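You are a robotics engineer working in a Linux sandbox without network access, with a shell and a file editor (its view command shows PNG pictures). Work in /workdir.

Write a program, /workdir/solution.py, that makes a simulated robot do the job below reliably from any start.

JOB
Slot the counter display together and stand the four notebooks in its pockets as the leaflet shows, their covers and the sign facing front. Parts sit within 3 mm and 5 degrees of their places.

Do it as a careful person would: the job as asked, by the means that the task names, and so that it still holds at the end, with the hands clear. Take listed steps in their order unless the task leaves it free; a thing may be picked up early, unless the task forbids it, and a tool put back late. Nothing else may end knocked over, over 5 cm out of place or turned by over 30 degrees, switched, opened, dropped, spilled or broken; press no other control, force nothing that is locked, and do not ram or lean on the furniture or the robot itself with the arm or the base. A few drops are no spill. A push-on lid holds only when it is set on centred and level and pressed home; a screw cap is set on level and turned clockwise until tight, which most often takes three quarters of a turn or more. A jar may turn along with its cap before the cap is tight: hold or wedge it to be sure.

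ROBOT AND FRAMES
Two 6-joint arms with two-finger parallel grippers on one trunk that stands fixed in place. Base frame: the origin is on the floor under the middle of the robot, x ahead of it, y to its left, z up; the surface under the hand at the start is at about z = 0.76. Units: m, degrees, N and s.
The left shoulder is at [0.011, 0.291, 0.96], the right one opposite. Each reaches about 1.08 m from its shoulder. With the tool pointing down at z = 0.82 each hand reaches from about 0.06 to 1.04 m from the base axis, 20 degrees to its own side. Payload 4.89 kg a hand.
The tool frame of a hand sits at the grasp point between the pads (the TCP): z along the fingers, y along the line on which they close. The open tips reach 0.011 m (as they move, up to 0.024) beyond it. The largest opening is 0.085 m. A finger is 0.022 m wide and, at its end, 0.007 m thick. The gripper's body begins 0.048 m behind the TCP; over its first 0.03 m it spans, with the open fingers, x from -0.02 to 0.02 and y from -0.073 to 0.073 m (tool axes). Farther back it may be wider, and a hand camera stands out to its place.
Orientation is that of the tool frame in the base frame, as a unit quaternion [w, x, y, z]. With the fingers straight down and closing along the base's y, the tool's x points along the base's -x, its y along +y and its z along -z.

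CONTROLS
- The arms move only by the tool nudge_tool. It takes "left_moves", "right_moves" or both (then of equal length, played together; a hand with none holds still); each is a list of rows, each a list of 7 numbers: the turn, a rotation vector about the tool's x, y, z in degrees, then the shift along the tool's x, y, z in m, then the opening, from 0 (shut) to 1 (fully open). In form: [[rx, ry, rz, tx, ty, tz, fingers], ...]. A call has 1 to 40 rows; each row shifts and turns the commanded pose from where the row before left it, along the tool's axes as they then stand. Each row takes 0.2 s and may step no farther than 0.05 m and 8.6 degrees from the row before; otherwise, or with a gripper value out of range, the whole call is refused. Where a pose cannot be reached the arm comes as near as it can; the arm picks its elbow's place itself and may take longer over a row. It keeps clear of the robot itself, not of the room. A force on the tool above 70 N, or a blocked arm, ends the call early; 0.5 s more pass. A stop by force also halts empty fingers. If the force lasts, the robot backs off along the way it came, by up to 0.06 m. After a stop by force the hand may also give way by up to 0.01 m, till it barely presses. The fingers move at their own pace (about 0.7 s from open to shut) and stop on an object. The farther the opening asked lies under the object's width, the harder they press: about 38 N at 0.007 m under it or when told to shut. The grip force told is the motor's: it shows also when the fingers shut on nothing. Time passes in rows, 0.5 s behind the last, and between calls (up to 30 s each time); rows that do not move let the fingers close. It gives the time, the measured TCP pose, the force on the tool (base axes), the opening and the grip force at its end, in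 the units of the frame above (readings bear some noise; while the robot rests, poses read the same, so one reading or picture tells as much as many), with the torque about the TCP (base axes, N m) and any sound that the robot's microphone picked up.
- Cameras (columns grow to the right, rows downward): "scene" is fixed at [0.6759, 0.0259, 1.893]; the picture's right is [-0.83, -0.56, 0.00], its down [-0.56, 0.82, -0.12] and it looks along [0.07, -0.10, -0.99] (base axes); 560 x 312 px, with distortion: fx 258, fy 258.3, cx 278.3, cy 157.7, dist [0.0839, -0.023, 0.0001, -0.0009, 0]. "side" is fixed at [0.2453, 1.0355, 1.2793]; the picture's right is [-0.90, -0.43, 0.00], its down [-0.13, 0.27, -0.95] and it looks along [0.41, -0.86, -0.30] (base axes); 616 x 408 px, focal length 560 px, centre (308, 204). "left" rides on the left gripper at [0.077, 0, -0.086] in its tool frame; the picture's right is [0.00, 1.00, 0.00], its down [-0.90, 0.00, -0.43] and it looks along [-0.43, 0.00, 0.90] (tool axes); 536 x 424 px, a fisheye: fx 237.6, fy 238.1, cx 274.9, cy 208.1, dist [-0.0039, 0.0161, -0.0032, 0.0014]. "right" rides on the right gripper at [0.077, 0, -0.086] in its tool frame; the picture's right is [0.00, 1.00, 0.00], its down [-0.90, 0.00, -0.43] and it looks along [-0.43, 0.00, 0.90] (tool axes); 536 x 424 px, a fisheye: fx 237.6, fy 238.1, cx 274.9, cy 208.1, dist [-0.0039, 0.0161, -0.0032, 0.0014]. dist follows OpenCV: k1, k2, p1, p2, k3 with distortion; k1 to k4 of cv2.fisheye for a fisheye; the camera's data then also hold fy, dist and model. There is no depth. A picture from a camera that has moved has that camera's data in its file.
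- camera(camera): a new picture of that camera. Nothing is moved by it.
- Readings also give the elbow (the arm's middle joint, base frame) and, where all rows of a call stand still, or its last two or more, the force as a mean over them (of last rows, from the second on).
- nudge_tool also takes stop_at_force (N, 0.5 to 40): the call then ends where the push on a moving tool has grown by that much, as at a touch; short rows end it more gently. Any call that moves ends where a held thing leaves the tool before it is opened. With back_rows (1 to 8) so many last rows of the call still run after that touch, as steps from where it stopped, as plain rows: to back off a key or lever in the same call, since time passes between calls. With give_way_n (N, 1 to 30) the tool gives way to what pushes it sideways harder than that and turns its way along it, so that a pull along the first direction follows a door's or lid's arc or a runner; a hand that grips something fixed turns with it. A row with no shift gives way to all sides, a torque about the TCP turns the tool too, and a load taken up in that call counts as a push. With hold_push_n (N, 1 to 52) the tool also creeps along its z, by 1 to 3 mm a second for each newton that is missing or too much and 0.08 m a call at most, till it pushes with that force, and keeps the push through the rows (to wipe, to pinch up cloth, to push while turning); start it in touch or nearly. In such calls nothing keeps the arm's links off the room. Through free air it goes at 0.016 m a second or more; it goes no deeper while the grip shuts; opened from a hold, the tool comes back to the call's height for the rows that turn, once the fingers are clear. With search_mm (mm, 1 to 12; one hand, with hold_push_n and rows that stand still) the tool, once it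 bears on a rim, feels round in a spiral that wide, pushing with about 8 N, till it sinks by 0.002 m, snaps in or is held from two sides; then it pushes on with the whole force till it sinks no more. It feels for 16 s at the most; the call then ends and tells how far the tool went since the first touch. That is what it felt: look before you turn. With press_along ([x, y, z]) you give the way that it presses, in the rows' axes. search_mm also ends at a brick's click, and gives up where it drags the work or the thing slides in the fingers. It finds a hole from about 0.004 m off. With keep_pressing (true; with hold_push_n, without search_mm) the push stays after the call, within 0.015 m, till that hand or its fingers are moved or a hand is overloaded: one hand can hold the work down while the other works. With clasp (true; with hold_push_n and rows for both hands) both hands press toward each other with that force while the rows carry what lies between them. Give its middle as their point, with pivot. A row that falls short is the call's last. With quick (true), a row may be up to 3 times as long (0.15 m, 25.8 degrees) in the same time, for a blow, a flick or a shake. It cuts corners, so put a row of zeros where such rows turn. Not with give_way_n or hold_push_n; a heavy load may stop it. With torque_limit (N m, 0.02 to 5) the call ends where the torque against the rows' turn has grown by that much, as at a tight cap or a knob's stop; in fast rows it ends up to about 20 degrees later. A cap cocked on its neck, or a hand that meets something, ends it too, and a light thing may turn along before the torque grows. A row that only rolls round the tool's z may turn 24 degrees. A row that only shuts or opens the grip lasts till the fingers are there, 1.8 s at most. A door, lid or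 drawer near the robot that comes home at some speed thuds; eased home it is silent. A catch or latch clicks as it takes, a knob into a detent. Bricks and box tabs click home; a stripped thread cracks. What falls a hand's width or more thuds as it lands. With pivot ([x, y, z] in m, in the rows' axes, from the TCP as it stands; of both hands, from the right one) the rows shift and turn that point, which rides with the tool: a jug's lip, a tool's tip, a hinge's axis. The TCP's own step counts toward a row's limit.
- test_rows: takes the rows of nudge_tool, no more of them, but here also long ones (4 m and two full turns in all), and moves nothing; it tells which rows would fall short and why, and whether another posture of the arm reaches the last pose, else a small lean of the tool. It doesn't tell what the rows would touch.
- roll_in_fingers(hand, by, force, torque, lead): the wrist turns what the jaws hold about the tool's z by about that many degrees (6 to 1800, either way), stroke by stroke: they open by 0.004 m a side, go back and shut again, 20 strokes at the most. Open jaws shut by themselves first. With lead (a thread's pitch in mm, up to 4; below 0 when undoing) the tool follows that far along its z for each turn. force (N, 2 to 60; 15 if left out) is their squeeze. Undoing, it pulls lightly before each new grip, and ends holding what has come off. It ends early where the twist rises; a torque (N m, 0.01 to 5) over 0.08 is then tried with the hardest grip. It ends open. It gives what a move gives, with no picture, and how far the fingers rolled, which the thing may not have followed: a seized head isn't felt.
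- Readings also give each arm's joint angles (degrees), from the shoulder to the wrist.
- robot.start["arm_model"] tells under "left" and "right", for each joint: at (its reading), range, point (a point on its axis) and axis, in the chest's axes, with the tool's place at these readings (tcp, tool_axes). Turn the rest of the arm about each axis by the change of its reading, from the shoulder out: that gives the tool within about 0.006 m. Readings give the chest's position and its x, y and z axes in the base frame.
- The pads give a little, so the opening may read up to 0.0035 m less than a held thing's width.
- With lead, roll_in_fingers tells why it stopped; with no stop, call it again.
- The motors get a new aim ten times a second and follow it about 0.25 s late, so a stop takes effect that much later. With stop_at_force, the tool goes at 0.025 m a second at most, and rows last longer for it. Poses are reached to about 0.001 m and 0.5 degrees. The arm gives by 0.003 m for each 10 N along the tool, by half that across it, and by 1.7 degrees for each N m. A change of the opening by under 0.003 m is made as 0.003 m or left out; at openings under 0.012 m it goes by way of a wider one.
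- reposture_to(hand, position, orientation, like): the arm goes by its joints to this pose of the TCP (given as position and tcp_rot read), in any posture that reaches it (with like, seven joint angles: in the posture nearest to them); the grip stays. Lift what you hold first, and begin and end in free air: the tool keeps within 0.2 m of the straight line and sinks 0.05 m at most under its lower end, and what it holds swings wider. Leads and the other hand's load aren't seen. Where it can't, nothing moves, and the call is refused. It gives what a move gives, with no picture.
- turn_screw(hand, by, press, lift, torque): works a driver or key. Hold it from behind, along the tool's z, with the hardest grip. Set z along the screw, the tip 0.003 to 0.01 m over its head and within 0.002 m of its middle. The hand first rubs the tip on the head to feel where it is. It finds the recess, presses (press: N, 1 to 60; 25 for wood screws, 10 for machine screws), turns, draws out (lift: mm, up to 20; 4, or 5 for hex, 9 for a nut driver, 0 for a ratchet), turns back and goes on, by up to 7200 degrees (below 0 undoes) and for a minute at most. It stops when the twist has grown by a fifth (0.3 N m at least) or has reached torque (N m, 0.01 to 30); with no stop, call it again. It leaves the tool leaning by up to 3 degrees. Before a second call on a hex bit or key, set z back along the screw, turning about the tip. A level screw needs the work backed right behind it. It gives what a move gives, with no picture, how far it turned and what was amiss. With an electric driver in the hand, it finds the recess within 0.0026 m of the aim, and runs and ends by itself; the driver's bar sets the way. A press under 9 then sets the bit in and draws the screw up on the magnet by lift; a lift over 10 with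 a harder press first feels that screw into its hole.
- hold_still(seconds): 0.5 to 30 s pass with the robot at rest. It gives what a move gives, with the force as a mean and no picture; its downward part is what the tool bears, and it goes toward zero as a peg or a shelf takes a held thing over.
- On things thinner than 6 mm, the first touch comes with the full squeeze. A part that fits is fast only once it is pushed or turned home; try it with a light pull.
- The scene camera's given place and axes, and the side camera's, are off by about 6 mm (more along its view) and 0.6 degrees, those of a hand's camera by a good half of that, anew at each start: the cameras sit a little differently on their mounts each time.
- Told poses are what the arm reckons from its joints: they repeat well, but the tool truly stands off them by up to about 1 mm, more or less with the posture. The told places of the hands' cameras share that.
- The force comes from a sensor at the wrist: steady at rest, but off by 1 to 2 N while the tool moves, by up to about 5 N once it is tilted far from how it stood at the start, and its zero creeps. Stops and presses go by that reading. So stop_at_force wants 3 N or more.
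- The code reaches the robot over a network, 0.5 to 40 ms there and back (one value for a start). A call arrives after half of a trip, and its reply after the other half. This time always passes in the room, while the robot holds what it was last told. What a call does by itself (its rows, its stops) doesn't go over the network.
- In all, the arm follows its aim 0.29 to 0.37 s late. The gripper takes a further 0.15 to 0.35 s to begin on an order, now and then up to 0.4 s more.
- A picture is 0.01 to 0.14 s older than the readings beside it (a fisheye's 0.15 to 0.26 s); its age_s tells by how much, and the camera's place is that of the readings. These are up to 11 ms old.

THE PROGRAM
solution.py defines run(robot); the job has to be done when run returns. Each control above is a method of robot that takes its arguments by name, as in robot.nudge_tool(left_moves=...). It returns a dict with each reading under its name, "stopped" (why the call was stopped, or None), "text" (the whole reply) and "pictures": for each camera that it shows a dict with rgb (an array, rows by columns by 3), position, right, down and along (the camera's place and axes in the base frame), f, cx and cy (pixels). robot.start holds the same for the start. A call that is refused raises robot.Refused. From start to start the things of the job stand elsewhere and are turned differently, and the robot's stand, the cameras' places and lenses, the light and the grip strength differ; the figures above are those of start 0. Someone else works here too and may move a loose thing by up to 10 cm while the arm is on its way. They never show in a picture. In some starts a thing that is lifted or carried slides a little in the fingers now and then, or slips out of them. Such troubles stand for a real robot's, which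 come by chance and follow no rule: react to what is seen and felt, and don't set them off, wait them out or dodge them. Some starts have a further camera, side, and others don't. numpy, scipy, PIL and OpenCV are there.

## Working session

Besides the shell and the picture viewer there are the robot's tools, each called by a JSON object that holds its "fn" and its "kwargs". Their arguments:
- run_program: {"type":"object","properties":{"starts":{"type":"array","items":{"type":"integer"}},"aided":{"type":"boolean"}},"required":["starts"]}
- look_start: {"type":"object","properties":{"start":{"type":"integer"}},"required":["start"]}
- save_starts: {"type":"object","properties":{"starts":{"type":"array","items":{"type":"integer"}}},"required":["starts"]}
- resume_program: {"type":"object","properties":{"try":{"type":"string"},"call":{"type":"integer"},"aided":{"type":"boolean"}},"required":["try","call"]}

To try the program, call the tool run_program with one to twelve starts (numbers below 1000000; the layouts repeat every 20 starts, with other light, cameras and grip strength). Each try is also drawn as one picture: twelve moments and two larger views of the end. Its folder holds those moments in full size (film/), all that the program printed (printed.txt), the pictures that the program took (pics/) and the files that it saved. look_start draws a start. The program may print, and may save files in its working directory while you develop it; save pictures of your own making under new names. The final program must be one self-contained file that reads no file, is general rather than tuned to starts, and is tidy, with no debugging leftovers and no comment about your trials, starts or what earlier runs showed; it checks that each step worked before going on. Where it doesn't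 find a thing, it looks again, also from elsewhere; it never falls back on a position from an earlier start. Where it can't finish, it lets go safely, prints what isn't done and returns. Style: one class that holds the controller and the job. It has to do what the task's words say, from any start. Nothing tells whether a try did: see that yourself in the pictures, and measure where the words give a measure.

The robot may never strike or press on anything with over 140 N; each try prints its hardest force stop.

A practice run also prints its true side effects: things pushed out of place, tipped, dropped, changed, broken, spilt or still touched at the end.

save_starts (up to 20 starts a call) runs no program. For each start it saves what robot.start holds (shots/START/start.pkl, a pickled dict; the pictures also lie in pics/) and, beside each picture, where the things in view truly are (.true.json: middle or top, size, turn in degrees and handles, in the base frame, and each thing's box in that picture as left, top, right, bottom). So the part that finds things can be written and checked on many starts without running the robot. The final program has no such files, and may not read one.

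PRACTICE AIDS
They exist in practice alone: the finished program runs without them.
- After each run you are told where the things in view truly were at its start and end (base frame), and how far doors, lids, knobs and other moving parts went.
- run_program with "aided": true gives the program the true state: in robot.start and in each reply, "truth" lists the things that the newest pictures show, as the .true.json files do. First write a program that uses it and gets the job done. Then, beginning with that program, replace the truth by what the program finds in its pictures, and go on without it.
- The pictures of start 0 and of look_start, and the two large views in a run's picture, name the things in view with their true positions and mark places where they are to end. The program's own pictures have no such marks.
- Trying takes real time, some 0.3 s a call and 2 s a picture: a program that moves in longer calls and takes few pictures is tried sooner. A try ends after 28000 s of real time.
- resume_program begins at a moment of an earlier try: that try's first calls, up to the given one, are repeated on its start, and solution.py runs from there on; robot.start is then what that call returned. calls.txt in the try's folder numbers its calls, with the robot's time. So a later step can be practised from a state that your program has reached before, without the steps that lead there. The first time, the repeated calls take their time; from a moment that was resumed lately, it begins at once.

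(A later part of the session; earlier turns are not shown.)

```bash
cd /workdir && cat src/e_job.py && cat src/z_dbg.py && cat build.py && cat x2.py
```

```text
    def plan_detour(self, part):
        """A move within the part's rack that makes the part easier to take, if one is worth it."""
        best = Record(cost=self.plan_grasp(part, part.home).cost - DETOUR_COST, mover=None)
        if best.cost < 0 or part.on is self.base:
            return best
        neighbours = family(part.on, self.bodies)[1:]
        free = [seat for seat in part.on.seats if all(other.seat is not seat for other in neighbours)]
        for mover in neighbours if free else ():
            cost = self.plan_grasp(mover, free[0]).cost
            before = mover.seat, mover.pose
            mover.seat, mover.pose = free[0], part.on.pose @ free[0].pose
            cost += self.plan_grasp(part, part.home).cost
            mover.seat, mover.pose = before
            if cost < best.cost:
                best = Record(cost=cost, mover=mover, seat=free[0])
        return best

    # ------------------------------------------------------------ taking a part

    def post_watch(self, hand, seat):
        """Bring the other hand to where it sees the held part's face as the part enters the seat."""
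        hold, goal = self.held[hand], seat.on.pose @ seat.pose
        tools = self.sweep(hold.part, goal, inverse(hold.pose), seat.hover)[[0, 3, 6]]
        others = np.concatenate([self.robot_balls(hand, tool) for tool in tools])

        def cost(tools, outward, distances):
            return (2 * np.abs(outward[:, 2] - 0.55) + 3 * np.maximum(0, 0.7 - np.abs(outward @ goal[:3, 1]))
                    + 4 * np.abs(distances - 0.23) + 0.3 * turned(tools, DOWN))

        target = goal[:3, 3] + UP * (seat.mouth + 0.01)
        self.go_to_first(OTHER[hand], self.viewpoints(OTHER[hand], target, cost, others))

    def approach(self, part, seat):
        """Bring a hand before the part, following the part if it has been moved."""
        for _ in range(5):
            plan = self.plan_grasp(part, seat)
            if not np.isfinite(plan.cost):
                raise RuntimeError(f"no grasp brings the {part.name} to its place")
            hand, grasp, planned = plan.hand, plan.grasp, part.pose
            tool = planned @ grasp
            self.park(OTHER[hand])
            view = self.look_at(hand, tool[:3, 3] - 0.03 * UP, tool, 0.28)
            if not self.locate([view], part.on):
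                self.seek(hand, part.on)
            if apart(planned, part.pose)[0] > 0.012:
                continue
            planned, above = part.pose, self.aim[hand]
            self.set_fingers(hand, part.thickness + FINGER_ROOM)
            self.travel(hand, planned @ self.stand_off(part, grasp), stop_at_force=12)
            if self.locate([self.look(hand)], part.on) and apart(planned, part.pose)[0] < 5 * MM:
                return hand, grasp
            self.travel(hand, above, stop_at_force=12)
        raise RuntimeError(f"the {part.name} is not where the hand can take it")

    def seek(self, hand, body):
        """Look for the base or a rack from higher up and from other sides."""
        for yaw, lean in ((0, 0), (-40 * SIDE[hand], -20), (30 * SIDE[hand], -30)):
            view = self.look_at(hand, body.pose[:3, 3], turn("z", yaw) @ turn("y", lean) @ DOWN, 0.34)
            if self.locate([view], body):
                return
        raise RuntimeError(f"the {body.name} is not to be found")

    def shift_tool(self, hand, change, **options):
        """Move the tool by a change in the base frame, taking up what the arm falls short by."""
        wanted = carry(change, self.tool(hand)[:3, 3])
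        stopped = self.line(hand, change @ self.aim[hand], 0.006, **options)
        for _ in range(2):
            short = wanted - self.tool(hand)[:3, 3]
            if stopped or not 0.2 * MM < np.linalg.norm(short) < 3 * MM:
                break
            stopped = self.line(hand, frame(short) @ self.aim[hand], **options)
        return stopped

    def pick(self, part, seat):
        """Take a part and lift it clear; give the hand that holds it."""
        hand, grasp = self.approach(part, seat)
        stand_off, tool = part.pose @ self.stand_off(part, grasp), part.pose @ grasp
        self.shift_tool(hand, stand_off @ inverse(self.tool(hand)))
        blocked = self.shift_tool(hand, tool @ inverse(stand_off), stop_at_force=6)
        if not blocked:
            self.set_fingers(hand, 0.0)
        if blocked or abs(self.gap(hand) - part.thickness) > 2 * MM:
            self.set_fingers(hand, part.thickness + FINGER_ROOM)
            self.line(hand, stand_off, 0.01)
            raise RuntimeError(f"the fingers missed the {part.name}")
        self.held[hand] = Record(part=part, grasp=grasp, pose=inverse(grasp))
        part.on = None
        self.line(hand, shift(z=part.seat.hover) @ self.aim[hand], 0.004)
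        self.check_hold(hand)
        return hand

    # ------------------------------------------------------------ setting a part

    def measure_hold(self, hand, seat):
        """Measure, with both cameras, how the held part stands to what it is to be set in."""
        hold, holder = self.held[hand], seat.on
        part = hold.part
        views = own, watching = self.look(hand), self.look(OTHER[hand])
        self.check_hold(hand)
        if self.match(views, family(holder, self.bodies)) < FAIR_MATCH and not self.locate(views, holder):
            raise RuntimeError(f"the {holder.name} does not show")
        for reach, angle in ((0, 0), (6 * MM, 4), (0.024, 24)):
            if reach:
                steps = lattice(around(reach, reach / 6), [0], around(reach, reach / 6), [0],
                                around(angle, angle / 8) * DEG, [0])
                search(views, part, self.bodies, steps, inverse(hold.pose), coarse=True)
            free = self.freedoms(holder) + [(part, spread((5, 0.5, 5), (0.3, 4, 0.3)), part.pose),
                                            (watching, spread(1.5, 0.3), np.eye(4))]
            refine(views, family(holder, self.bodies) + [part], self.bodies, free, (4, 3, 2, 1.5, 1.5))
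            if part.support > 0.55:
                hold.pose = inverse(self.tool(hand)) @ part.pose
                return
            part.pose = self.tool(hand) @ hold.pose
        raise RuntimeError(f"the {part.name} does not show in the fingers")

    def align(self, hand, seat, aside):
        """Bring the held part just over the mouth of its seat."""
        part = self.held[hand].part
        foot = np.outer((-1, 1), (part.shape.high[0], 0, 0))
        for _ in range(6):
            self.measure_hold(hand, seat)
            goal = seat.on.pose @ seat.pose @ shift(y=aside, z=seat.mouth + 3 * MM)
            off = np.abs(carry(inverse(goal) @ part.pose, foot) - foot).max(0)
            near = np.hypot(*off[:2]) < 6 * MM
            self.shift_tool(hand, shift(z=0 if near else 0.012) @ goal @ inverse(part.pose), stop_at_force=6)
            if off[1] < seat.slack and off[0] < 2 * MM and (seat.slack > MM or off[2] < 2 * MM):
                return

    def height(self, part, seat):
        return (inverse(seat.on.pose @ seat.pose) @ part.pose)[2, 3]

    def lower(self, hand, seat, force):
        """Let the held part down in its seat till it stands or sticks; give the height left."""
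        part, start = self.held[hand].part, self.aim[hand]
        height = self.height(part, seat)
        levels = [height]
        while levels[-1] > -1.5 * MM:
            careful = levels[-1] > seat.mouth - 4 * MM or levels[-1] < 3 * MM
            levels.append(levels[-1] - (0.8 if careful else 2.5) * MM)
        self.send(hand, [shift(z=level - height) @ start for level in levels[1:]], stop_at_force=force)
        self.check_hold(hand)
        return self.height(part, seat)

    def insert(self, hand, seat):
        """Set the held part in its seat, trying a little to either side if it meets the rim."""
        part = self.held[hand].part
        bias = -0.6 * MM if "notebook" in part.name and seat is part.home else 0
        self.travel(hand, shift(z=seat.hover) @ seat.on.pose @ seat.pose @ inverse(self.held[hand].pose))
        self.post_watch(hand, seat)
        for aside in (0, 1, -1, 2, -2, 0.5, -0.5):
            self.align(hand, seat, bias + aside * min(seat.slack, 0.5 * MM))
            height = self.lower(hand, seat, 5)
            for force in (8, 12):
                if 1.5 * MM < height < seat.mouth - 3 * MM:
                    height = self.lower(hand, seat, force)
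            if height < 1.5 * MM:
                return
            self.line(hand, shift(z=seat.mouth + 5 * MM - height) @ self.aim[hand], 0.004)
            self.check_hold(hand)
        raise RuntimeError(f"the {part.name} does not go into the {seat.on.name}")

    def release(self, hand, seat):
        hold = self.held[hand]
        part = hold.part
        self.held[hand] = None
        part.on, part.seat, part.pose = seat.on, seat, seat.on.pose @ seat.pose
        self.set_fingers(hand, part.thickness + FINGER_ROOM)
        self.line(hand, self.aim[hand] @ inverse(hold.grasp) @ self.stand_off(part, hold.grasp), 0.006, 3)

    def seated(self, views, part):
        """Whether the views show the part in its seat."""
        holder = part.seat.on
        free = [entry for entry in self.freedoms(holder) if entry[0] is not part]
        free += [(part, spread(3, 3), part.seat.pose)] + [(view, spread(1.5, 0.3), np.eye(4)) for view in views[1:]]
        refine(views, family(holder, self.bodies), self.bodies, free, (4, 3, 2, 1.5))
        middle = frame((part.shape.low + part.shape.high) / 2)
        distance, angle = apart(holder.pose @ part.seat.pose @ middle, part.pose @ middle)
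        return part.support > 0.5 and distance < 2.6 * MM and angle < 3

    def move(self, part, seat):
        """Take a part to a seat and check that it stands there."""
        hand = self.pick(part, seat)
        self.insert(hand, seat)
        self.release(hand, seat)
        if not self.seated([self.look(hand), self.look(OTHER[hand])], part):
            raise RuntimeError(f"the {part.name} does not sit right")

    # ------------------------------------------------------------ the job

    def prepare(self):
        views = self.survey()
        for hand in HANDS:
            self.calibrate(hand)
            self.park(hand)
        for rack in self.racks:
            self.locate(views, rack)

    def build(self):
        self.prepare()
        for part in self.parts:
            if part.done:
                continue
            detour = self.plan_detour(part)
            if detour.mover:
                self.move(detour.mover, detour.seat)
            self.move(part, part.home)
            part.done = True
        for hand in HANDS:
            self.park(hand)


def run(robot):
    DisplayBuilder(robot).build()


# ================================================================ DEBUG APPENDIX (not in the final program)
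import os, pickle, time, traceback
np.set_printoptions(precision=2, suppress=True, linewidth=200)
RESUME = None


def all_bodies(J):
    return [J.base] + J.racks + J.parts


def all_seats(J):
    return [s for r in J.racks for s in r.seats] + [p.home for p in J.parts]


def dump_state(J):
    B, S = all_bodies(J), all_seats(J)
    idx = lambda L, x: next((i for i, y in enumerate(L) if y is x), None)
    return dict(bodies=[dict(pose=b.pose.copy(), on=idx(B, b.on), seat=idx(S, getattr(b, 'seat', None)), done=getattr(b, 'done', None)) for b in B],
                used=[idx(B, b) for b in J.bodies], table=J.table, aim=dict(J.aim), opening=dict(J.opening),
                held={h: v and dict(vars(v), part=idx(B, v.part)) for h, v in J.held.items()},
                mounts={h: m.pose.copy() for h, m in J.mounts.items()},
                reading={k: v for k, v in J.reading.items() if k not in ('pictures', 'truth')})


def load_state(J, d):
    B, S = all_bodies(J), all_seats(J)
    for b, e in zip(B, d['bodies']):
        b.pose, b.on = e['pose'].copy(), None if e['on'] is None else B[e['on']]
        if e['done'] is not None:
            b.seat, b.done = None if e['seat'] is None else S[e['seat']], e['done']
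    J.bodies = [B[i] for i in d['used']]
    J.table, J.aim, J.opening, J.reading = d['table'], dict(d['aim']), dict(d['opening']), d['reading']
    J.held = {h: v and Record(**dict(v, part=B[v['part']])) for h, v in d['held'].items()}
    for h in HANDS:
        J.mounts[h].pose = d['mounts'][h].copy()


def yaw_of(pose):
    return np.degrees(np.arctan2(pose[1, 0], pose[0, 0]))


def mmdeg(pose):
    s = to_step(pose)
    return '%s %s' % (s[:3] / MM, s[3:] / DEG)


class Spy:
    def __init__(self, robot):
        self.robot, self.start, self.Refused, self.n, self.truth, self.t = robot, robot.start, robot.Refused, 0, None, 0

    def __getattr__(self, name):
        def call(**k):
            r = getattr(self.robot, name)(**k)
            self.n += 1
            self.t = r.get('time', self.t)
            if r.get('truth'):
                self.truth = r['truth']
            return r
        return call


class Debug(DisplayBuilder):
    depth, npic, ncase = 0, 0, 0

    def log(self, *a):
        print('[%3d %4.0fs cpu%4.0f]' % (self.robot.n, self.robot.t, time.process_time()), ' ' * self.depth, *a, flush=True)

    def case(self, kind, state, **more):
        self.ncase += 1
        pickle.dump(dict(kind=kind, before=state, after=dump_state(self), **more), open('case_%03d_%s.pkl' % (self.ncase, kind), 'wb'))

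    def look(self, hand):
        view = super().look(hand)
        self.npic += 1
        view.index = self.npic
        lens = dict(view.lens, rgb=cv2.imencode('.png', view.lens['rgb'])[1])
        pickle.dump(dict(lens=lens, hand=hand, balls=view.balls, truth=self.robot.truth), open('view_%03d.pkl' % self.npic, 'wb'))
        return view

    def send(self, hand, poses, **options):
        r = super().send(hand, poses, **options)
        e = inverse(poses[-1]) @ self.tool(hand)
        d, a = apart(poses[-1], self.tool(hand))
        lines = [l for l in self.reading['text'].split('\n') if l.split(':')[0] not in self.reading and l.strip()]
        if r or d > 2.5 * MM or a > 0.8 or lines:
            self.log('  send', hand, len(poses), options, 'err', mmdeg(e), 'F', self.force(hand), 'gap %.1f' % (self.gap(hand) / MM), 'q', self.joints(hand) / DEG, (r or '')[:70], [l[:200] for l in lines if not r or r not in l])
        return r

    def versus(self, body):
        if not self.robot.truth:
            return ''
        key = body.name.replace('rack', 'holder').split()
        c = carry(body.pose, (body.shape.low + body.shape.high) / 2)
        T = [t for t in self.robot.truth if key[-1] in t['name'] and (key[0] in t['name'] or key[-1] == 'cheek') and ('holder' in t['name']) == ('holder' in key)]
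        if not T:
            return ''
        t = min(T, key=lambda t: np.linalg.norm(c - t['centre']))
        return 'vs truth %s yaw %.1f tilt %s' % ((c - t['centre']) / MM, (yaw_of(body.pose) - t['yaw'] + 45) % 90 - 45, t.get('tilt'))

    def find(self, views, body, near=None):
        s = dump_state(self)
        r = super().find(views, body, near)
        self.case('find', s, views=[v.index for v in views], body=body.name, near=near)
        self.log('find', body.name, 'score %.2f' % r, body.pose[:3, 3] / MM, '%.1f' % yaw_of(body.pose), self.versus(body), 'case', self.ncase)
        return r

    def locate(self, views, body):
        s, p = dump_state(self), body.pose
        r = super().locate(views, body)
        self.case('locate', s, views=[v.index for v in views], body=body.name)
        m = family(body, self.bodies)
        self.log('locate', body.name, r, 'agree', agreement(views, m, self.bodies, np.eye(4)[None])[:, 0], 'sup', np.array([b.support for b in m]), 'moved', mmdeg(inverse(p) @ body.pose), self.versus(body), 'case', self.ncase)
        return r

    def calibrate(self, hand):
        s, n = dump_state(self), self.npic
        try:
            super().calibrate(hand)
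        finally:
            self.case('calibrate', s, views=list(range(n + 1, self.npic + 1)), hand=hand)
            self.log('calibrate', hand, mmdeg(self.mounts[hand].pose), 'base', self.base.pose[:3, 3] / MM, 'sup %.2f' % self.base.support, self.versus(self.base), 'case', self.ncase)

    def measure_hold(self, hand, seat):
        s, n, hold = dump_state(self), self.npic, self.held[hand]
        p, b = hold.pose, seat.on.pose
        try:
            super().measure_hold(hand, seat)
        finally:
            self.case('hold', s, views=list(range(n + 1, self.npic + 1)), hand=hand, seat=[i for i, x in enumerate(all_seats(self)) if x is seat][0])
            part = hold.part
            self.log('hold', part.name, 'vs seat', mmdeg(inverse(seat.on.pose @ seat.pose) @ part.pose), '| in hand', mmdeg(inverse(p) @ hold.pose), '| holder', mmdeg(inverse(b) @ seat.on.pose), 'sup %.2f %.2f' % (part.support, seat.on.support), 'case', self.ncase)

    def lower(self, hand, seat, force):
        f = self.force(hand)
        r = super().lower(hand, seat, force)
        self.log('lower', force, 'height %.1f' % (r / MM), 'dF', self.force(hand) - f)
        return r

    def seated(self, views, part):
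        s = dump_state(self)
        r = super().seated(views, part)
        self.case('seated', s, views=[v.index for v in views], body=part.name)
        self.log('seated', part.name, r, mmdeg(inverse(part.seat.on.pose @ part.seat.pose) @ part.pose), 'sup %.2f' % part.support, self.versus(part), 'case', self.ncase)
        return r

    def move(self, part, seat):
        pickle.dump(dump_state(self), open('state_%03d.pkl' % self.robot.n, 'wb'))
        plan = self.plan_grasp(part, seat)
        g = getattr(plan, 'grasp', np.eye(4))
        self.log('=== MOVE', part.name, 'to', seat.on.name, getattr(plan, 'hand', None), 'x %d z %d lean %d flip %d cost %.2f' % (g[0, 3] / MM, (g[2, 3] - part.shape.high[2]) / MM, round(np.degrees(np.arctan2(g[0, 2], -g[2, 2]))), g[1, 1] < 0, plan.cost))
        try:
            return super().move(part, seat)
        except Exception as e:
            self.log('!!! FAIL', repr(e))
            raise

    def prepare(self):
        if RESUME:
            r = self.reading
            load_state(self, pickle.loads(RESUME))
            self.reading = {**self.reading, **r}
        else:
            super().prepare()


def run(robot):
    J = Debug(Spy(robot))
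    pickle.dump({k: v for k, v in robot.start.items()}, open('start.pkl', 'wb'))
    try:
        J.build()
    except Exception:
        print(traceback.format_exc())
        pickle.dump(dump_state(J), open('state_end.pkl', 'wb'))
    J.log('END')


def resumed(robot, run, state):
    start = pickle.load(open('/workdir/runs/%s/start.pkl' % run, 'rb'))
    spy = Spy(robot)
    spy.start = start
    J = Debug(spy)
    pickle.dump(start, open('start.pkl', 'wb'))
    d = pickle.load(open('/workdir/runs/%s/%s' % (run, state), 'rb'))
    load_state(J, d.get('after', d))
    return J
import sys,glob,pickle
core=''.join(open(f).read() for f in sorted(glob.glob('/workdir/src/[a-y]_*.py')))
if len(sys.argv)>1 and sys.argv[1]=='final': out=core
else:
    out=core+open('/workdir/src/z_dbg.py').read()
    if len(sys.argv)>1: out+='\n\n'+open(sys.argv[1]).read()
compile(out,'solution.py','exec'); open('/workdir/solution.py','w').write(out); print(len(out.splitlines()),'lines')
def run(robot):
    J = Debug(Spy(robot))
    h = 'left'
    def raw(poses):
        DisplayBuilder.send(J, h, poses); J.aim[h] = poses[-1]
    def show(tag):
        d = inverse(A) @ J.tool(h)
        print(tag, 'cmd', mmdeg(inverse(A) @ J.aim[h]), 'got', mmdeg(d), 'world', J.tool(h)[:3, 3] / MM, J.reading[h + '_tcp_rot'])
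    A = J.aim[h].copy()
    raw([A] * 3); show('start')
    for v in list(np.arange(1, 21) * 0.15) + list(3 - np.arange(1, 21) * 0.15):
        raw([A @ shift(y=v * MM)]); show('y')
    B = shift(0.5, 0.2, 1.1) @ turn('z', 33.3) @ turn('y', -17.7) @ DOWN
    raw([between(A, B, s) for s in np.arange(1, 11) / 10] + [B] * 3); A = B; show('B')
    for v in list(np.arange(1, 16) * 0.2) + list(3 - np.arange(1, 16) * 0.2):
        raw([A @ shift(y=v * MM)]); show('y')
    for v in list(np.arange(1, 16) * 0.1) + list(1.5 - np.arange(1, 16) * 0.1):
        raw([A @ turn('z', v)]); show('rz')
    print(J.reading['text'])
```

```bash
cd /workdir && cat src/b_robot.py src/c_vis.py
```

```text
# ---------------------------------------------------------------- the robot's body

LEVERS = np.array([0.8, 0.7, 0.5, 0.35, 0.3, 0.15])


def finger_tip(gap):
    """How far the finger tips reach beyond the TCP at this opening."""
    return -0.033 + np.sqrt(0.0575 ** 2 - (gap / 2 - 0.0057) ** 2)


@lru_cache(maxsize=None)
def gripper_balls(gap):
    """The hand with its camera as balls (x, y, z, radius) in the tool frame."""
    tip, pad = finger_tip(gap), gap / 2
    knuckle = np.array([pad + 0.0075, tip - 0.0445])
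    hinge = knuckle + (0.018, -0.0065)
    swing = 0.8 * (1 - gap / FULL_GAP) - 0.12
    crank = np.array([0.0306 + 0.0317 * np.cos(swing), -0.0835 + 0.0317 * np.sin(swing)])
    links = [((pad + 0.0037, tip - 0.0037), (pad + 0.0037, tip - 0.034), 0.011, 0.0042),
             ((pad + 0.007, tip - 0.011), knuckle + (0.005, 0), 0.0085, 0.005),
             (knuckle, hinge, 0.0135, 0.0075),
             ((0.0132, -0.0775), knuckle, 0.0195, 0.0068),
             (hinge, crank, 0.0135, 0.0075),
             ((0.0306, -0.0835), crank, 0.0135, 0.0095)]
    balls = []
    for start, end, half_width, radius in links:
        count = int(np.linalg.norm(np.subtract(end, start)) / (1.3 * radius)) + 2
        inner = half_width - 0.8 * radius
        for y, z in np.linspace(start, end, count):
            for x in np.linspace(-inner, inner, int(2 * inner / (1.4 * radius)) + 2):
                balls += [(x, y, z, radius), (x, -y, z, radius)]
    balls += [(0.029 * np.cos(a), 0.029 * np.sin(a), -0.071, 0.012) for a in np.arange(16) * np.pi / 8]
    balls.append((0, 0, -0.085, 0.027))
    balls += [(0, 0, z, 0.042) for z in (-0.108, -0.125, -0.15)]
    balls += [(-0.03, 0, -0.125, 0.032), (0.055, 0, -0.115, 0.015), (0.086, 0, -0.104, 0.027)]
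    return np.array(balls)


def arm_geometry(model, chest):
    """Joint axes and link sizes of an arm with three parallel joints between two others."""
    used = [i for i, axis in enumerate(model["axis"]) if np.linalg.norm(axis) > 0.5]
    points = carry(chest, np.array(model["point"])[used])
    axes = unit(np.array(model["axis"])[used] @ chest[:3, :3].T)
    u, _, v = np.linalg.svd(np.array(model["tool_axes"]).T)
    tool = chest @ frame(model["tcp"], u @ v)
    normal = axes[1]
    wrist = points[5] + tool[:3, 2] * ((points[4] - points[5]) @ tool[:3, 2])
    in_plane = np.eye(3) - np.outer(normal, normal)
    upper, lower = in_plane @ (points[2] - points[1]), in_plane @ (points[3] - points[2])
    return Record(used=used, points=points, axes=axes, tool=tool, upper=upper, lower=lower,
                  at=np.array(model["at"])[used] * DEG, limits=np.array(model["range"])[used] * DEG,
                  wrist=wrist, hand=(tool[:3, 3] - wrist) @ tool[:3, 2],
                  offset=(wrist - points[0]) @ normal, knuckle=(wrist - points[3]) @ axes[4])


def forward(arm, joints):
    """Tool poses and the links' balls for a stack of joint angles."""
    pose = np.tile(np.eye(4), (len(joints), 1, 1))
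    stages = []
    for i in range(6):
        step = to_pose(np.outer(joints[:, i] - arm.at[i], np.r_[0, 0, 0, arm.axes[i]]))
        step[:, :3, 3] = arm.points[i] - step[:, :3, :3] @ arm.points[i]
        pose = pose @ step
        stages.append(pose)
    point, normal, down = arm.points, arm.axes[1], arm.tool[:3, 2]
    outward = normal * np.sign(arm.offset)
    elbow = point[1] + arm.upper
    links = [(1, point[1], elbow, 7, 0.065), (2, elbow, point[2], 2, 0.07),
             (2, point[2], point[3], 8, 0.05),
             (2, point[3] - 0.03 * outward, point[4], 4, 0.052),
             (3, point[4] - 0.025 * np.sign(arm.knuckle) * arm.axes[4], arm.wrist, 4, 0.052),
             (4, arm.wrist - 0.025 * down, arm.wrist + 0.06 * down, 3, 0.052)]
    balls = [np.concatenate([carry(stages[stage], np.linspace(a, b, count)),
                             np.full((len(joints), count, 1), radius)], 2)
             for stage, a, b, count, radius in links]
    return pose @ arm.tool, np.concatenate(balls, 1)


def angle_about(axis, first, second):
    along = np.sum(first * axis, -1) * np.sum(second * axis, -1)
    return np.arctan2(np.sum(np.cross(first, second) * axis, -1),
                      np.sum(first * second, -1) - along)


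def spun(axis, angles, vectors):
    return Rotation.from_rotvec(axis * angles[:, None]).apply(vectors)


def solve_joints(arm, poses):
    """Joint angles (in the posture of the start) for a stack of tool poses, and their ease.

    The ease is the least distance, in degrees, from a joint's limit or a singular posture;
    it is negative where the pose is out of reach."""
    axes, down = arm.axes, poses[:, :3, 2]
    wrist = poses[:, :3, 3] - arm.hand * down

    def heading(place):
        offset = place - arm.points[0]
        radius = np.linalg.norm(np.cross(offset, axes[0]), axis=-1)
        side = np.sign(np.cross(axes[0], arm.lower) @ axes[1])
        return (angle_about(axes[0], arm.wrist - arm.points[0], offset)
                - side * np.arcsin(np.clip(arm.offset / radius, -1, 1)))

    pan = heading(wrist) - heading(arm.wrist)
    wrist = spun(axes[0], -pan, wrist - arm.points[0]) + arm.points[0]
    down, across = spun(axes[0], -pan, down), spun(axes[0], -pan, poses[:, :3, 0])
    normal, down0 = axes[1], arm.tool[:3, 2]
    swivel = unit(np.cross(normal, down)) * np.sign(np.cross(normal, down0) @ axes[4])
    reach = wrist - arm.knuckle * swivel - arm.points[1]
    reach -= np.outer(reach @ normal, normal)
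    a, b = np.linalg.norm(arm.upper), np.linalg.norm(arm.lower)
    cosine = (np.sum(reach ** 2, 1) - a * a - b * b) / (2 * a * b)
    bend0 = angle_about(axes[2], arm.upper, arm.lower)
    bend = np.sign(bend0) * np.arccos(np.clip(cosine, -1, 1)) - bend0
    lift = angle_about(normal, arm.upper + spun(axes[2], bend, arm.lower), reach)
    pitch = angle_about(normal, axes[4], swivel)
    nod = (pitch - lift - bend * (axes[2] @ normal)) * (axes[3] @ normal)
    down, across = spun(normal, -pitch, down), spun(normal, -pitch, across)
    wag = angle_about(axes[4], down0, down)
    roll = angle_about(axes[5], arm.tool[:3, 0], spun(axes[4], -wag, across))
    centre = arm.limits.mean(1)
    joints = arm.at + np.stack([pan, lift, bend, nod, wag, roll], 1)
    joints = (joints - centre + np.pi) % (2 * np.pi) - np.pi + centre
    ease = np.minimum(joints - arm.limits[:, 0], arm.limits[:, 1] - joints).min(1) / DEG
    ease = np.minimum(ease, np.arccos(np.abs(np.cos(joints[:, 4]))) / DEG - 12)
    return joints, np.where(cosine < 1, ease, -1)


def placed(poses, balls):
    """Balls carried by a pose or by a stack of poses."""
    centres = carry(poses, balls[:, :3])
    return np.concatenate([centres, np.broadcast_to(balls[:, 3:], centres.shape[:-1] + (1,))], -1)


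def body_clearance(balls, body, far=0.06):
    """The least distance to a body, up to far, from a set of balls or from each of a stack."""
    local = carry(inverse(body.pose), balls[..., :3])
    beyond = np.maximum(body.shape.low - local, local - body.shape.high)
    near = np.maximum(np.maximum(beyond[..., 0], beyond[..., 1]), beyond[..., 2]) - balls[..., 3] < far
    room = np.full(near.shape, far)
    if near.any():
        distances = [solid_distance(block, local[near]) for block in body.shape.solids]
        room[near] = np.minimum(far, np.min(distances, 0) - balls[near][:, 3])
    return room.min(-1)


def ball_clearance(balls, others, far=0.06):
    """The least distance to other balls, up to far, from a set of balls or from each of a stack."""
    def near(first, second):
        low, high = (second[:, :3] - second[:, 3:]).min(0), (second[:, :3] + second[:, 3:]).max(0)
        return np.maximum(low - first[..., :3], first[..., :3] - high).max(-1) - first[..., 3] < far

    room = np.full(balls.shape[:-1], far)
    others = others[near(others, balls.reshape(-1, 4))]
    close = near(balls, others) if len(others) else False
    if np.any(close):
        distances = (cdist(balls[close][:, :3], others[:, :3]) - others[:, 3]).min(1)
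        room[close] = np.minimum(far, distances - balls[close][:, 3])
    return room.min(-1)


def find_way(start, goal, samples, free_between):
    """Corners of a free way between two sets of joint angles, grown from both ends; or None."""
    trees = [[start]], [[goal]]
    for sample in samples:
        chains = [min(tree, key=lambda chain: np.linalg.norm((chain[-1] - sample) * LEVERS))
                  for tree in trees]
        linked = [free_between(chain[-1], sample) for chain in chains]
        if all(linked):
            way = chains[0] + [sample] + chains[1][::-1]
            for i in 2 * list(range(len(way) - 2, 0, -1)):
                if i < len(way) - 1 and free_between(way[i - 1], way[i + 1]):
                    del way[i]
            return way
        for tree, chain, link in zip(trees, chains, linked):
            if link:
                tree.append(chain + [sample])
    return None


def face_grasps(shape):
    """Tool poses, in a plate's frame, that pinch its faces, and the share of each pad in touch."""
    block = shape.solids[0]
    size = block.high - block.low
    step = 6 * MM if size[0] < 0.1 else 10 * MM
    spots = lattice(around(block.high[0] + step, step), block.high[2] + 8 * MM
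                    - np.arange(0, size[2] + 16 * MM, 4 * MM))
    pad = np.insert(lattice(middles(-0.011, 0.011, 4 * MM), middles(-0.0135, 0.024, 4 * MM)), 1, 0, 1)
    palm = np.array([(x, 0, -0.056) for x in around(0.04, 0.01)]
                    + [(x, 0, -0.068) for x in around(0.036, 0.012) + 0.084])
    poses, shares = [], []
    for lean, flip in lattice(np.arange(-180, 180, 15), (0, 180)):
        tools = np.tile(turn("y", lean) @ DOWN @ turn("z", flip), (len(spots), 1, 1))
        tools[:, [0, 2], 3] = spots
        share = np.mean(solid_distance(block, carry(tools, pad)) < 0, 1)
        free = solid_distance(block, carry(tools, palm)).min(1) > 5 * MM
        entry = solid_distance(block, carry(tools, np.array([[0, 0, -0.012]])))[:, 0] > -8 * MM
        keep = free & entry & (share > 0.33)
        poses.append(tools[keep])
        shares.append(share[keep])
    return np.concatenate(poses), np.concatenate(shares)


# ---------------------------------------------------------------- pictures

def project(lens, points):
    """Pixels of points given in the axes of a fisheye camera."""
    radius = np.hypot(points[..., 0], points[..., 1]) + 1e-12
    angle = np.arctan2(radius, points[..., 2])
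    square, k = angle * angle, lens["dist"]
    scale = angle * (1 + square * (k[0] + square * (k[1] + square * (k[2] + square * k[3])))) / radius
    return np.stack([lens["f"] * points[..., 0] * scale + lens["cx"],
                     lens["fy"] * points[..., 1] * scale + lens["cy"]], -1)


def in_picture(lens, pixels):
    rows, columns = lens["rgb"].shape[:2]
    x, y = pixels[..., 0], pixels[..., 1]
    return ((x > 4) & (x < columns - 5) & (y > 4) & (y < rows - 5)
            & (np.hypot(x - lens["cx"], y - lens["cy"]) < 1.07 * lens["f"]))


def hidden(eye, points, bodies, balls):
    """Which points the bodies or the balls hide from the eye."""
    covered = np.zeros(len(points), bool)
    for body in bodies:
        local = inverse(body.pose)
        start = carry(local, eye)
        rays = carry(local, points) - start
        rays[np.abs(rays) < 1e-9] = 1e-9
        for block in body.shape.solids:
            near, far = (block.low + CELL - start) / rays, (block.high - CELL - start) / rays
            enter = np.maximum(np.minimum(near, far).max(1), 0)
            leave = np.minimum(np.maximum(near, far).min(1), 1)
            hit = np.nonzero(enter < leave)[0]
            if block.field is not None and len(hit):
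                along = enter[hit, None] + (leave - enter)[hit, None] * np.linspace(0, 1, 24)
                depth = outline_distance(block, start[0] + along * rays[hit, :1],
                                         start[2] + along * rays[hit, 2:])
                hit = hit[(depth < -1.5 * CELL).any(1)]
            covered[hit] = True
    centres, radii = balls[:, :3] - eye, balls[:, 3]
    square = np.sum(centres ** 2, 1) - radii ** 2
    centres, square = centres[square > 0], square[square > 0]
    free = np.nonzero(~covered)[0]
    lengths = np.linalg.norm(points[free] - eye, axis=1)
    along = unit(points[free] - eye) @ centres.T
    covered[free] = ((along > np.sqrt(square)) & (along < lengths[:, None])).any(1)
    return covered


# Hue (degrees) and saturation ranges after white balance.
TINTS = {"wood": (33, 15, 0.26, 0.68), "orange": (30, 14, 0.68, 1.1), "blue": (229, 20, 0.24, 1.1),
         "green": (126, 30, 0.24, 1.1), "purple": (317, 18, 0.32, 1.1), "red": (355, 14, 0.45, 1.1),
         "white": (0, 200, -0.1, 0.23), "table": (0, 200, -0.1, 0.1)}
BINS = 8
GAMMA = 1.3


def tint_maps(rgb):
    """How well each pixel matches each of the kit's colours."""
    smooth = cv2.GaussianBlur(rgb.astype(np.float32), (0, 0), 0.6)
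    _, saturation, value = cv2.split(cv2.cvtColor(smooth, cv2.COLOR_RGB2HSV))
    pale = (saturation < 0.25) & (value < 248)
    pale &= value >= 0.7 * np.percentile(value[pale], 95)
    white = np.median(smooth[pale], 0)
    hue, saturation, value = cv2.split(cv2.cvtColor(smooth / white, cv2.COLOR_RGB2HSV))
    maps = {}
    for name, (centre, width, least, most) in TINTS.items():
        off = np.abs((hue - centre + 180) % 360 - 180)
        floor = 0.35 if least < 0 else 0.12
        terms = ((width - off) / 6, (saturation - least) / 0.08, (most - saturation) / 0.08,
                 (value - floor) / 0.1)
        maps[name] = np.prod([np.clip(0.5 + term, 0, 1) for term in terms], 0)
    maps["any"] = np.full_like(value, 0.5)
    return maps


def ridge_maps(rgb):
    """Edge strength from 0 to 1 for each direction: sharp, and widened for coarse searches."""
    smooth = cv2.GaussianBlur(rgb.astype(np.float32), (0, 0), 0.7)
    gx, gy = (cv2.Sobel(smooth, cv2.CV_32F, *order) / 8 for order in ((1, 0), (0, 1)))
    total = np.sqrt(np.sum(gx * gx + gy * gy, 2)) + 1e-6
    sharp = []
    for angle in np.arange(BINS) * np.pi / BINS:
        across = np.linalg.norm(gx * np.float32(np.cos(angle)) + gy * np.float32(np.sin(angle)), axis=2)
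        sharp.append(total ** 2 / (total ** 2 + 60) * (across / total) ** 6)
    wide = [cv2.GaussianBlur(cv2.dilate(layer, np.ones((3, 3))), (0, 0), 1.5) for layer in sharp]
    return np.stack(sharp), np.stack(wide)


def make_view(picture, hand, mount, balls):
    u, _, v = np.linalg.svd(np.array([picture[key] for key in ("right", "down", "along")]).T)
    told = frame(picture["position"], u @ v)
    tints = tint_maps(picture["rgb"])
    return Record(lens=picture, hand=hand, told=told, mount=mount, slack=np.eye(4), balls=balls,
                  image=picture["rgb"].astype(np.float32), names=list(tints),
                  tints=np.stack(list(tints.values())), ridges=ridge_maps(picture["rgb"]))


def eye_of(view):
    return view.told @ view.mount.pose @ view.slack


def family(body, bodies):
    return [body] + [other for other in bodies if other.on is body]


def relocate(body, pose, bodies):
    """Put a body, with all that stands on it, at a pose."""
    change = pose @ inverse(body.pose)
    for member in family(body, bodies):
        member.pose = change @ member.pose


def seen_edges(view, body, bodies, limit=None):
    """Visible edge samples of a body: points, pixels, normals in the picture, and weights."""
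    edges = body.shape.edges
    edges = edges[::1 + len(edges) // limit] if limit else edges
    eye = eye_of(view)
    points = carry(body.pose, edges[:, 0])
    way, first, second = (edges[:, i] @ body.pose[:3, :3].T for i in (1, 2, 3))
    toward = unit(eye[:3, 3] - points)
    facing = np.stack([np.sum(first * toward, 1), np.sum(second * toward, 1)])
    outline = facing.min(0) < 0
    pixels = project(view.lens, carry(inverse(eye), points))
    along = project(view.lens, carry(inverse(eye), points + MM * way)) - pixels
    length = np.linalg.norm(along, axis=1)
    keep = ((facing.max(0) > 0) & (outline | (facing.min(0) > 0.35)) & (length > 0.2)
            & (points[:, 2] > TABLE + 5 * MM) & in_picture(view.lens, pixels))
    keep[keep] = ~hidden(eye[:3, 3], points[keep], bodies, view.balls)
    normals = unit(along)[:, ::-1] * (1, -1)
    weights = np.where(outline, 1.0, 0.5) * np.minimum(length, 1.5)
    return points[keep], pixels[keep], normals[keep], weights[keep]


def seen_skin(view, body, bodies, limit):
    """Visible samples of a body's faces, with their colours and how squarely they show."""
    eye = eye_of(view)
    points = carry(body.pose, body.shape.skin[:, 0])
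    facing = np.sum(body.shape.skin[:, 1] @ body.pose[:3, :3].T * unit(eye[:3, 3] - points), 1)
    keep = np.nonzero((facing > 0.05) & (points[:, 2] > TABLE + 3 * MM))[0]
    stride = max(1.0, len(keep) / limit)
    keep = np.random.default_rng(0).permutation(keep)[:limit]
    keep = keep[~hidden(eye[:3, 3], points[keep], bodies, view.balls)]
    keep = keep[in_picture(view.lens, project(view.lens, carry(inverse(eye), points[keep])))]
    return points[keep], body.shape.colours[keep], facing[keep] * stride


def look_up(view, maps, layers, points, changes):
    """Values of the maps at points, for each change of their pose."""
    pixels = project(view.lens, carry(inverse(eye_of(view)) @ changes, points))
    column = np.clip(pixels[..., 0] + 0.5, 0, maps.shape[2] - 1).astype(int)
    row = np.clip(pixels[..., 1] + 0.5, 0, maps.shape[1] - 1).astype(int)
    return maps[layers, row, column]


def agreement(views, members, bodies, changes, coarse=False):
    """How well colours and edges match, from 0 to 1, if the members are moved by each change."""
    sums = np.zeros((2, len(changes)))
    totals = np.full((2, 1), 1e-6)
    limit = (500 if coarse else 1600) // len(members)
    for view in views:
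        for body in members:
            points, colours, weights = seen_skin(view, body, bodies, limit // 2)
            layers = np.array([view.names.index(colour) for colour in colours], int)
            sums[0] += look_up(view, view.tints, layers, points, changes) @ weights
            totals[0] += weights.sum()
            points, _, normals, weights = seen_edges(view, body, bodies, limit)
            weights = weights * (1 + len(body.shape.edges) // limit)
            layers = np.round(np.arctan2(normals[:, 1], normals[:, 0]) / np.pi * BINS).astype(int)
            sums[1] += look_up(view, view.ridges[coarse], layers % BINS, points, changes) @ weights
            totals[1] += weights.sum()
    return sums / (totals + 10)


def search(views, body, bodies, steps, pivot=np.eye(4), coarse=False):
    """Move a body by the best of the steps (about a pivot in its frame); give the score."""
    centre = body.pose @ pivot
    changes = centre @ to_pose(steps) @ inverse(centre)
    scores = agreement(views, family(body, bodies), bodies, changes, coarse).mean(0)
    relocate(body, changes[scores.argmax()] @ body.pose, bodies)
    return scores.max()


def match_edges(view, body, bodies, reach):
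    """Edge samples of a body with the places where the picture shows them."""
    points, pixels, normals, weights = seen_edges(view, body, bodies)
    if not len(points):
        return points, pixels, normals, weights, 0.0
    offsets = around(reach + 1, 0.25)
    lines = pixels[:, None] + offsets[:, None] * normals[:, None]
    profile = 0
    for aside in (-1, 0, 1):
        where = (lines + aside * normals[:, None, ::-1] * (1, -1)).astype(np.float32)
        profile = profile + cv2.remap(view.image, where[..., 0], where[..., 1], cv2.INTER_CUBIC) / 3
    profile = 255 * (np.maximum(profile, 0) / 255) ** GAMMA
    slope = np.linalg.norm(profile[:, 4:] - profile[:, :-4], axis=2)
    offsets = offsets[2:-2]
    peaks = (slope[:, 1:-1] >= slope[:, :-2]) & (slope[:, 1:-1] > slope[:, 2:])
    merit = peaks * np.sqrt(slope[:, 1:-1]) * np.exp(-(offsets[1:-1] / reach) ** 2)
    best, rows = merit.argmax(1) + 1, np.arange(len(points))
    before, peak, after = (slope[rows, best + k] for k in (-1, 0, 1))
    found = offsets[best] + 0.125 * (before - after) / np.minimum(before - 2 * peak + after, -1e-6)
    strength = (merit.max(1) > 0) * peak ** 2 / (peak ** 2 + 100)
    return points, pixels + found[:, None] * normals, normals, weights * strength, weights.sum()


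def refine(views, measured, bodies, free, reaches=(3, 2, 1.5, 1.5)):
    """Fit poses to the edges of the measured bodies.

    free lists (thing, spread, expected pose): a thing is a body (its pose is relative to what
    it stands on), a view (its camera's slack) or a camera mount. Each measured body is given
    its support, the share of its visible edges that the pictures bear out."""
    column = {id(thing): 6 * i for i, (thing, _, _) in enumerate(free)}
    size = 6 * len(free)

    def rigid(gradient, points, pose):
        local, gradient = carry(inverse(pose), points), gradient @ pose[:3, :3]
        return np.hstack([gradient, np.cross(local, gradient)])

    def present(thing):
        if hasattr(thing, "slack"):
            return thing.slack
        return thing.pose if thing.on is None else inverse(thing.on.pose) @ thing.pose

    for reach in reaches:
        matches = []
        for view in views:
            for body in measured:
                points, *rest = match_edges(view, body, bodies, reach)
                matches.append((view, body, carry(inverse(body.pose), points), *rest))
        for _ in range(3):
            normal, pull = np.zeros((size, size)), np.zeros(size)
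            tally = {id(body): np.zeros(2) for body in measured}
            for view, body, local, found, normals, weights, total in matches:
                eye, points = eye_of(view), carry(body.pose, local)
                probes = carry(inverse(eye), points + 1e-5 * np.eye(4, 3, -1)[:, None])
                misses = np.sum((project(view.lens, probes) - found) * normals, 2)
                miss, gradient = misses[0], (misses[1:] - misses[0]).T / 1e-5
                jacobian = np.zeros((len(points), size))
                for thing, sign in ((body, 1), (body.on, 1), (view, -1), (view.mount, -1)):
                    if id(thing) in column:
                        at = column[id(thing)]
                        jacobian[:, at:at + 6] = sign * rigid(gradient, points,
                                                              thing.pose if sign > 0 else eye)
                trust = weights / (1 + (miss / (0.3 * reach)) ** 2)
                normal += jacobian.T @ (jacobian * trust[:, None])
                pull -= jacobian.T @ (miss * trust)
                tally[id(body)] += weights @ (np.abs(miss) < 0.8), total
            for thing, sigma, expected in free:
                at = slice(column[id(thing)], column[id(thing)] + 6)
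                normal[at, at] += np.diag(1 / sigma ** 2)
                pull[at] -= to_step(inverse(expected) @ present(thing)) / sigma ** 2
            for (thing, _, _), step in zip(free, np.linalg.solve(normal, pull).reshape(-1, 6)):
                if hasattr(thing, "slack"):
                    thing.slack = thing.slack @ to_pose(step)
                else:
                    relocate(thing, thing.pose @ to_pose(step), bodies)
    for body in measured:
        body.support = tally[id(body)][0] / (tally[id(body)][1] + 10)
    doubts = np.sqrt(np.diag(np.linalg.inv(normal))).reshape(-1, 6)
    for (thing, _, _), doubt in zip(free, doubts):
        thing.doubt = doubt
```

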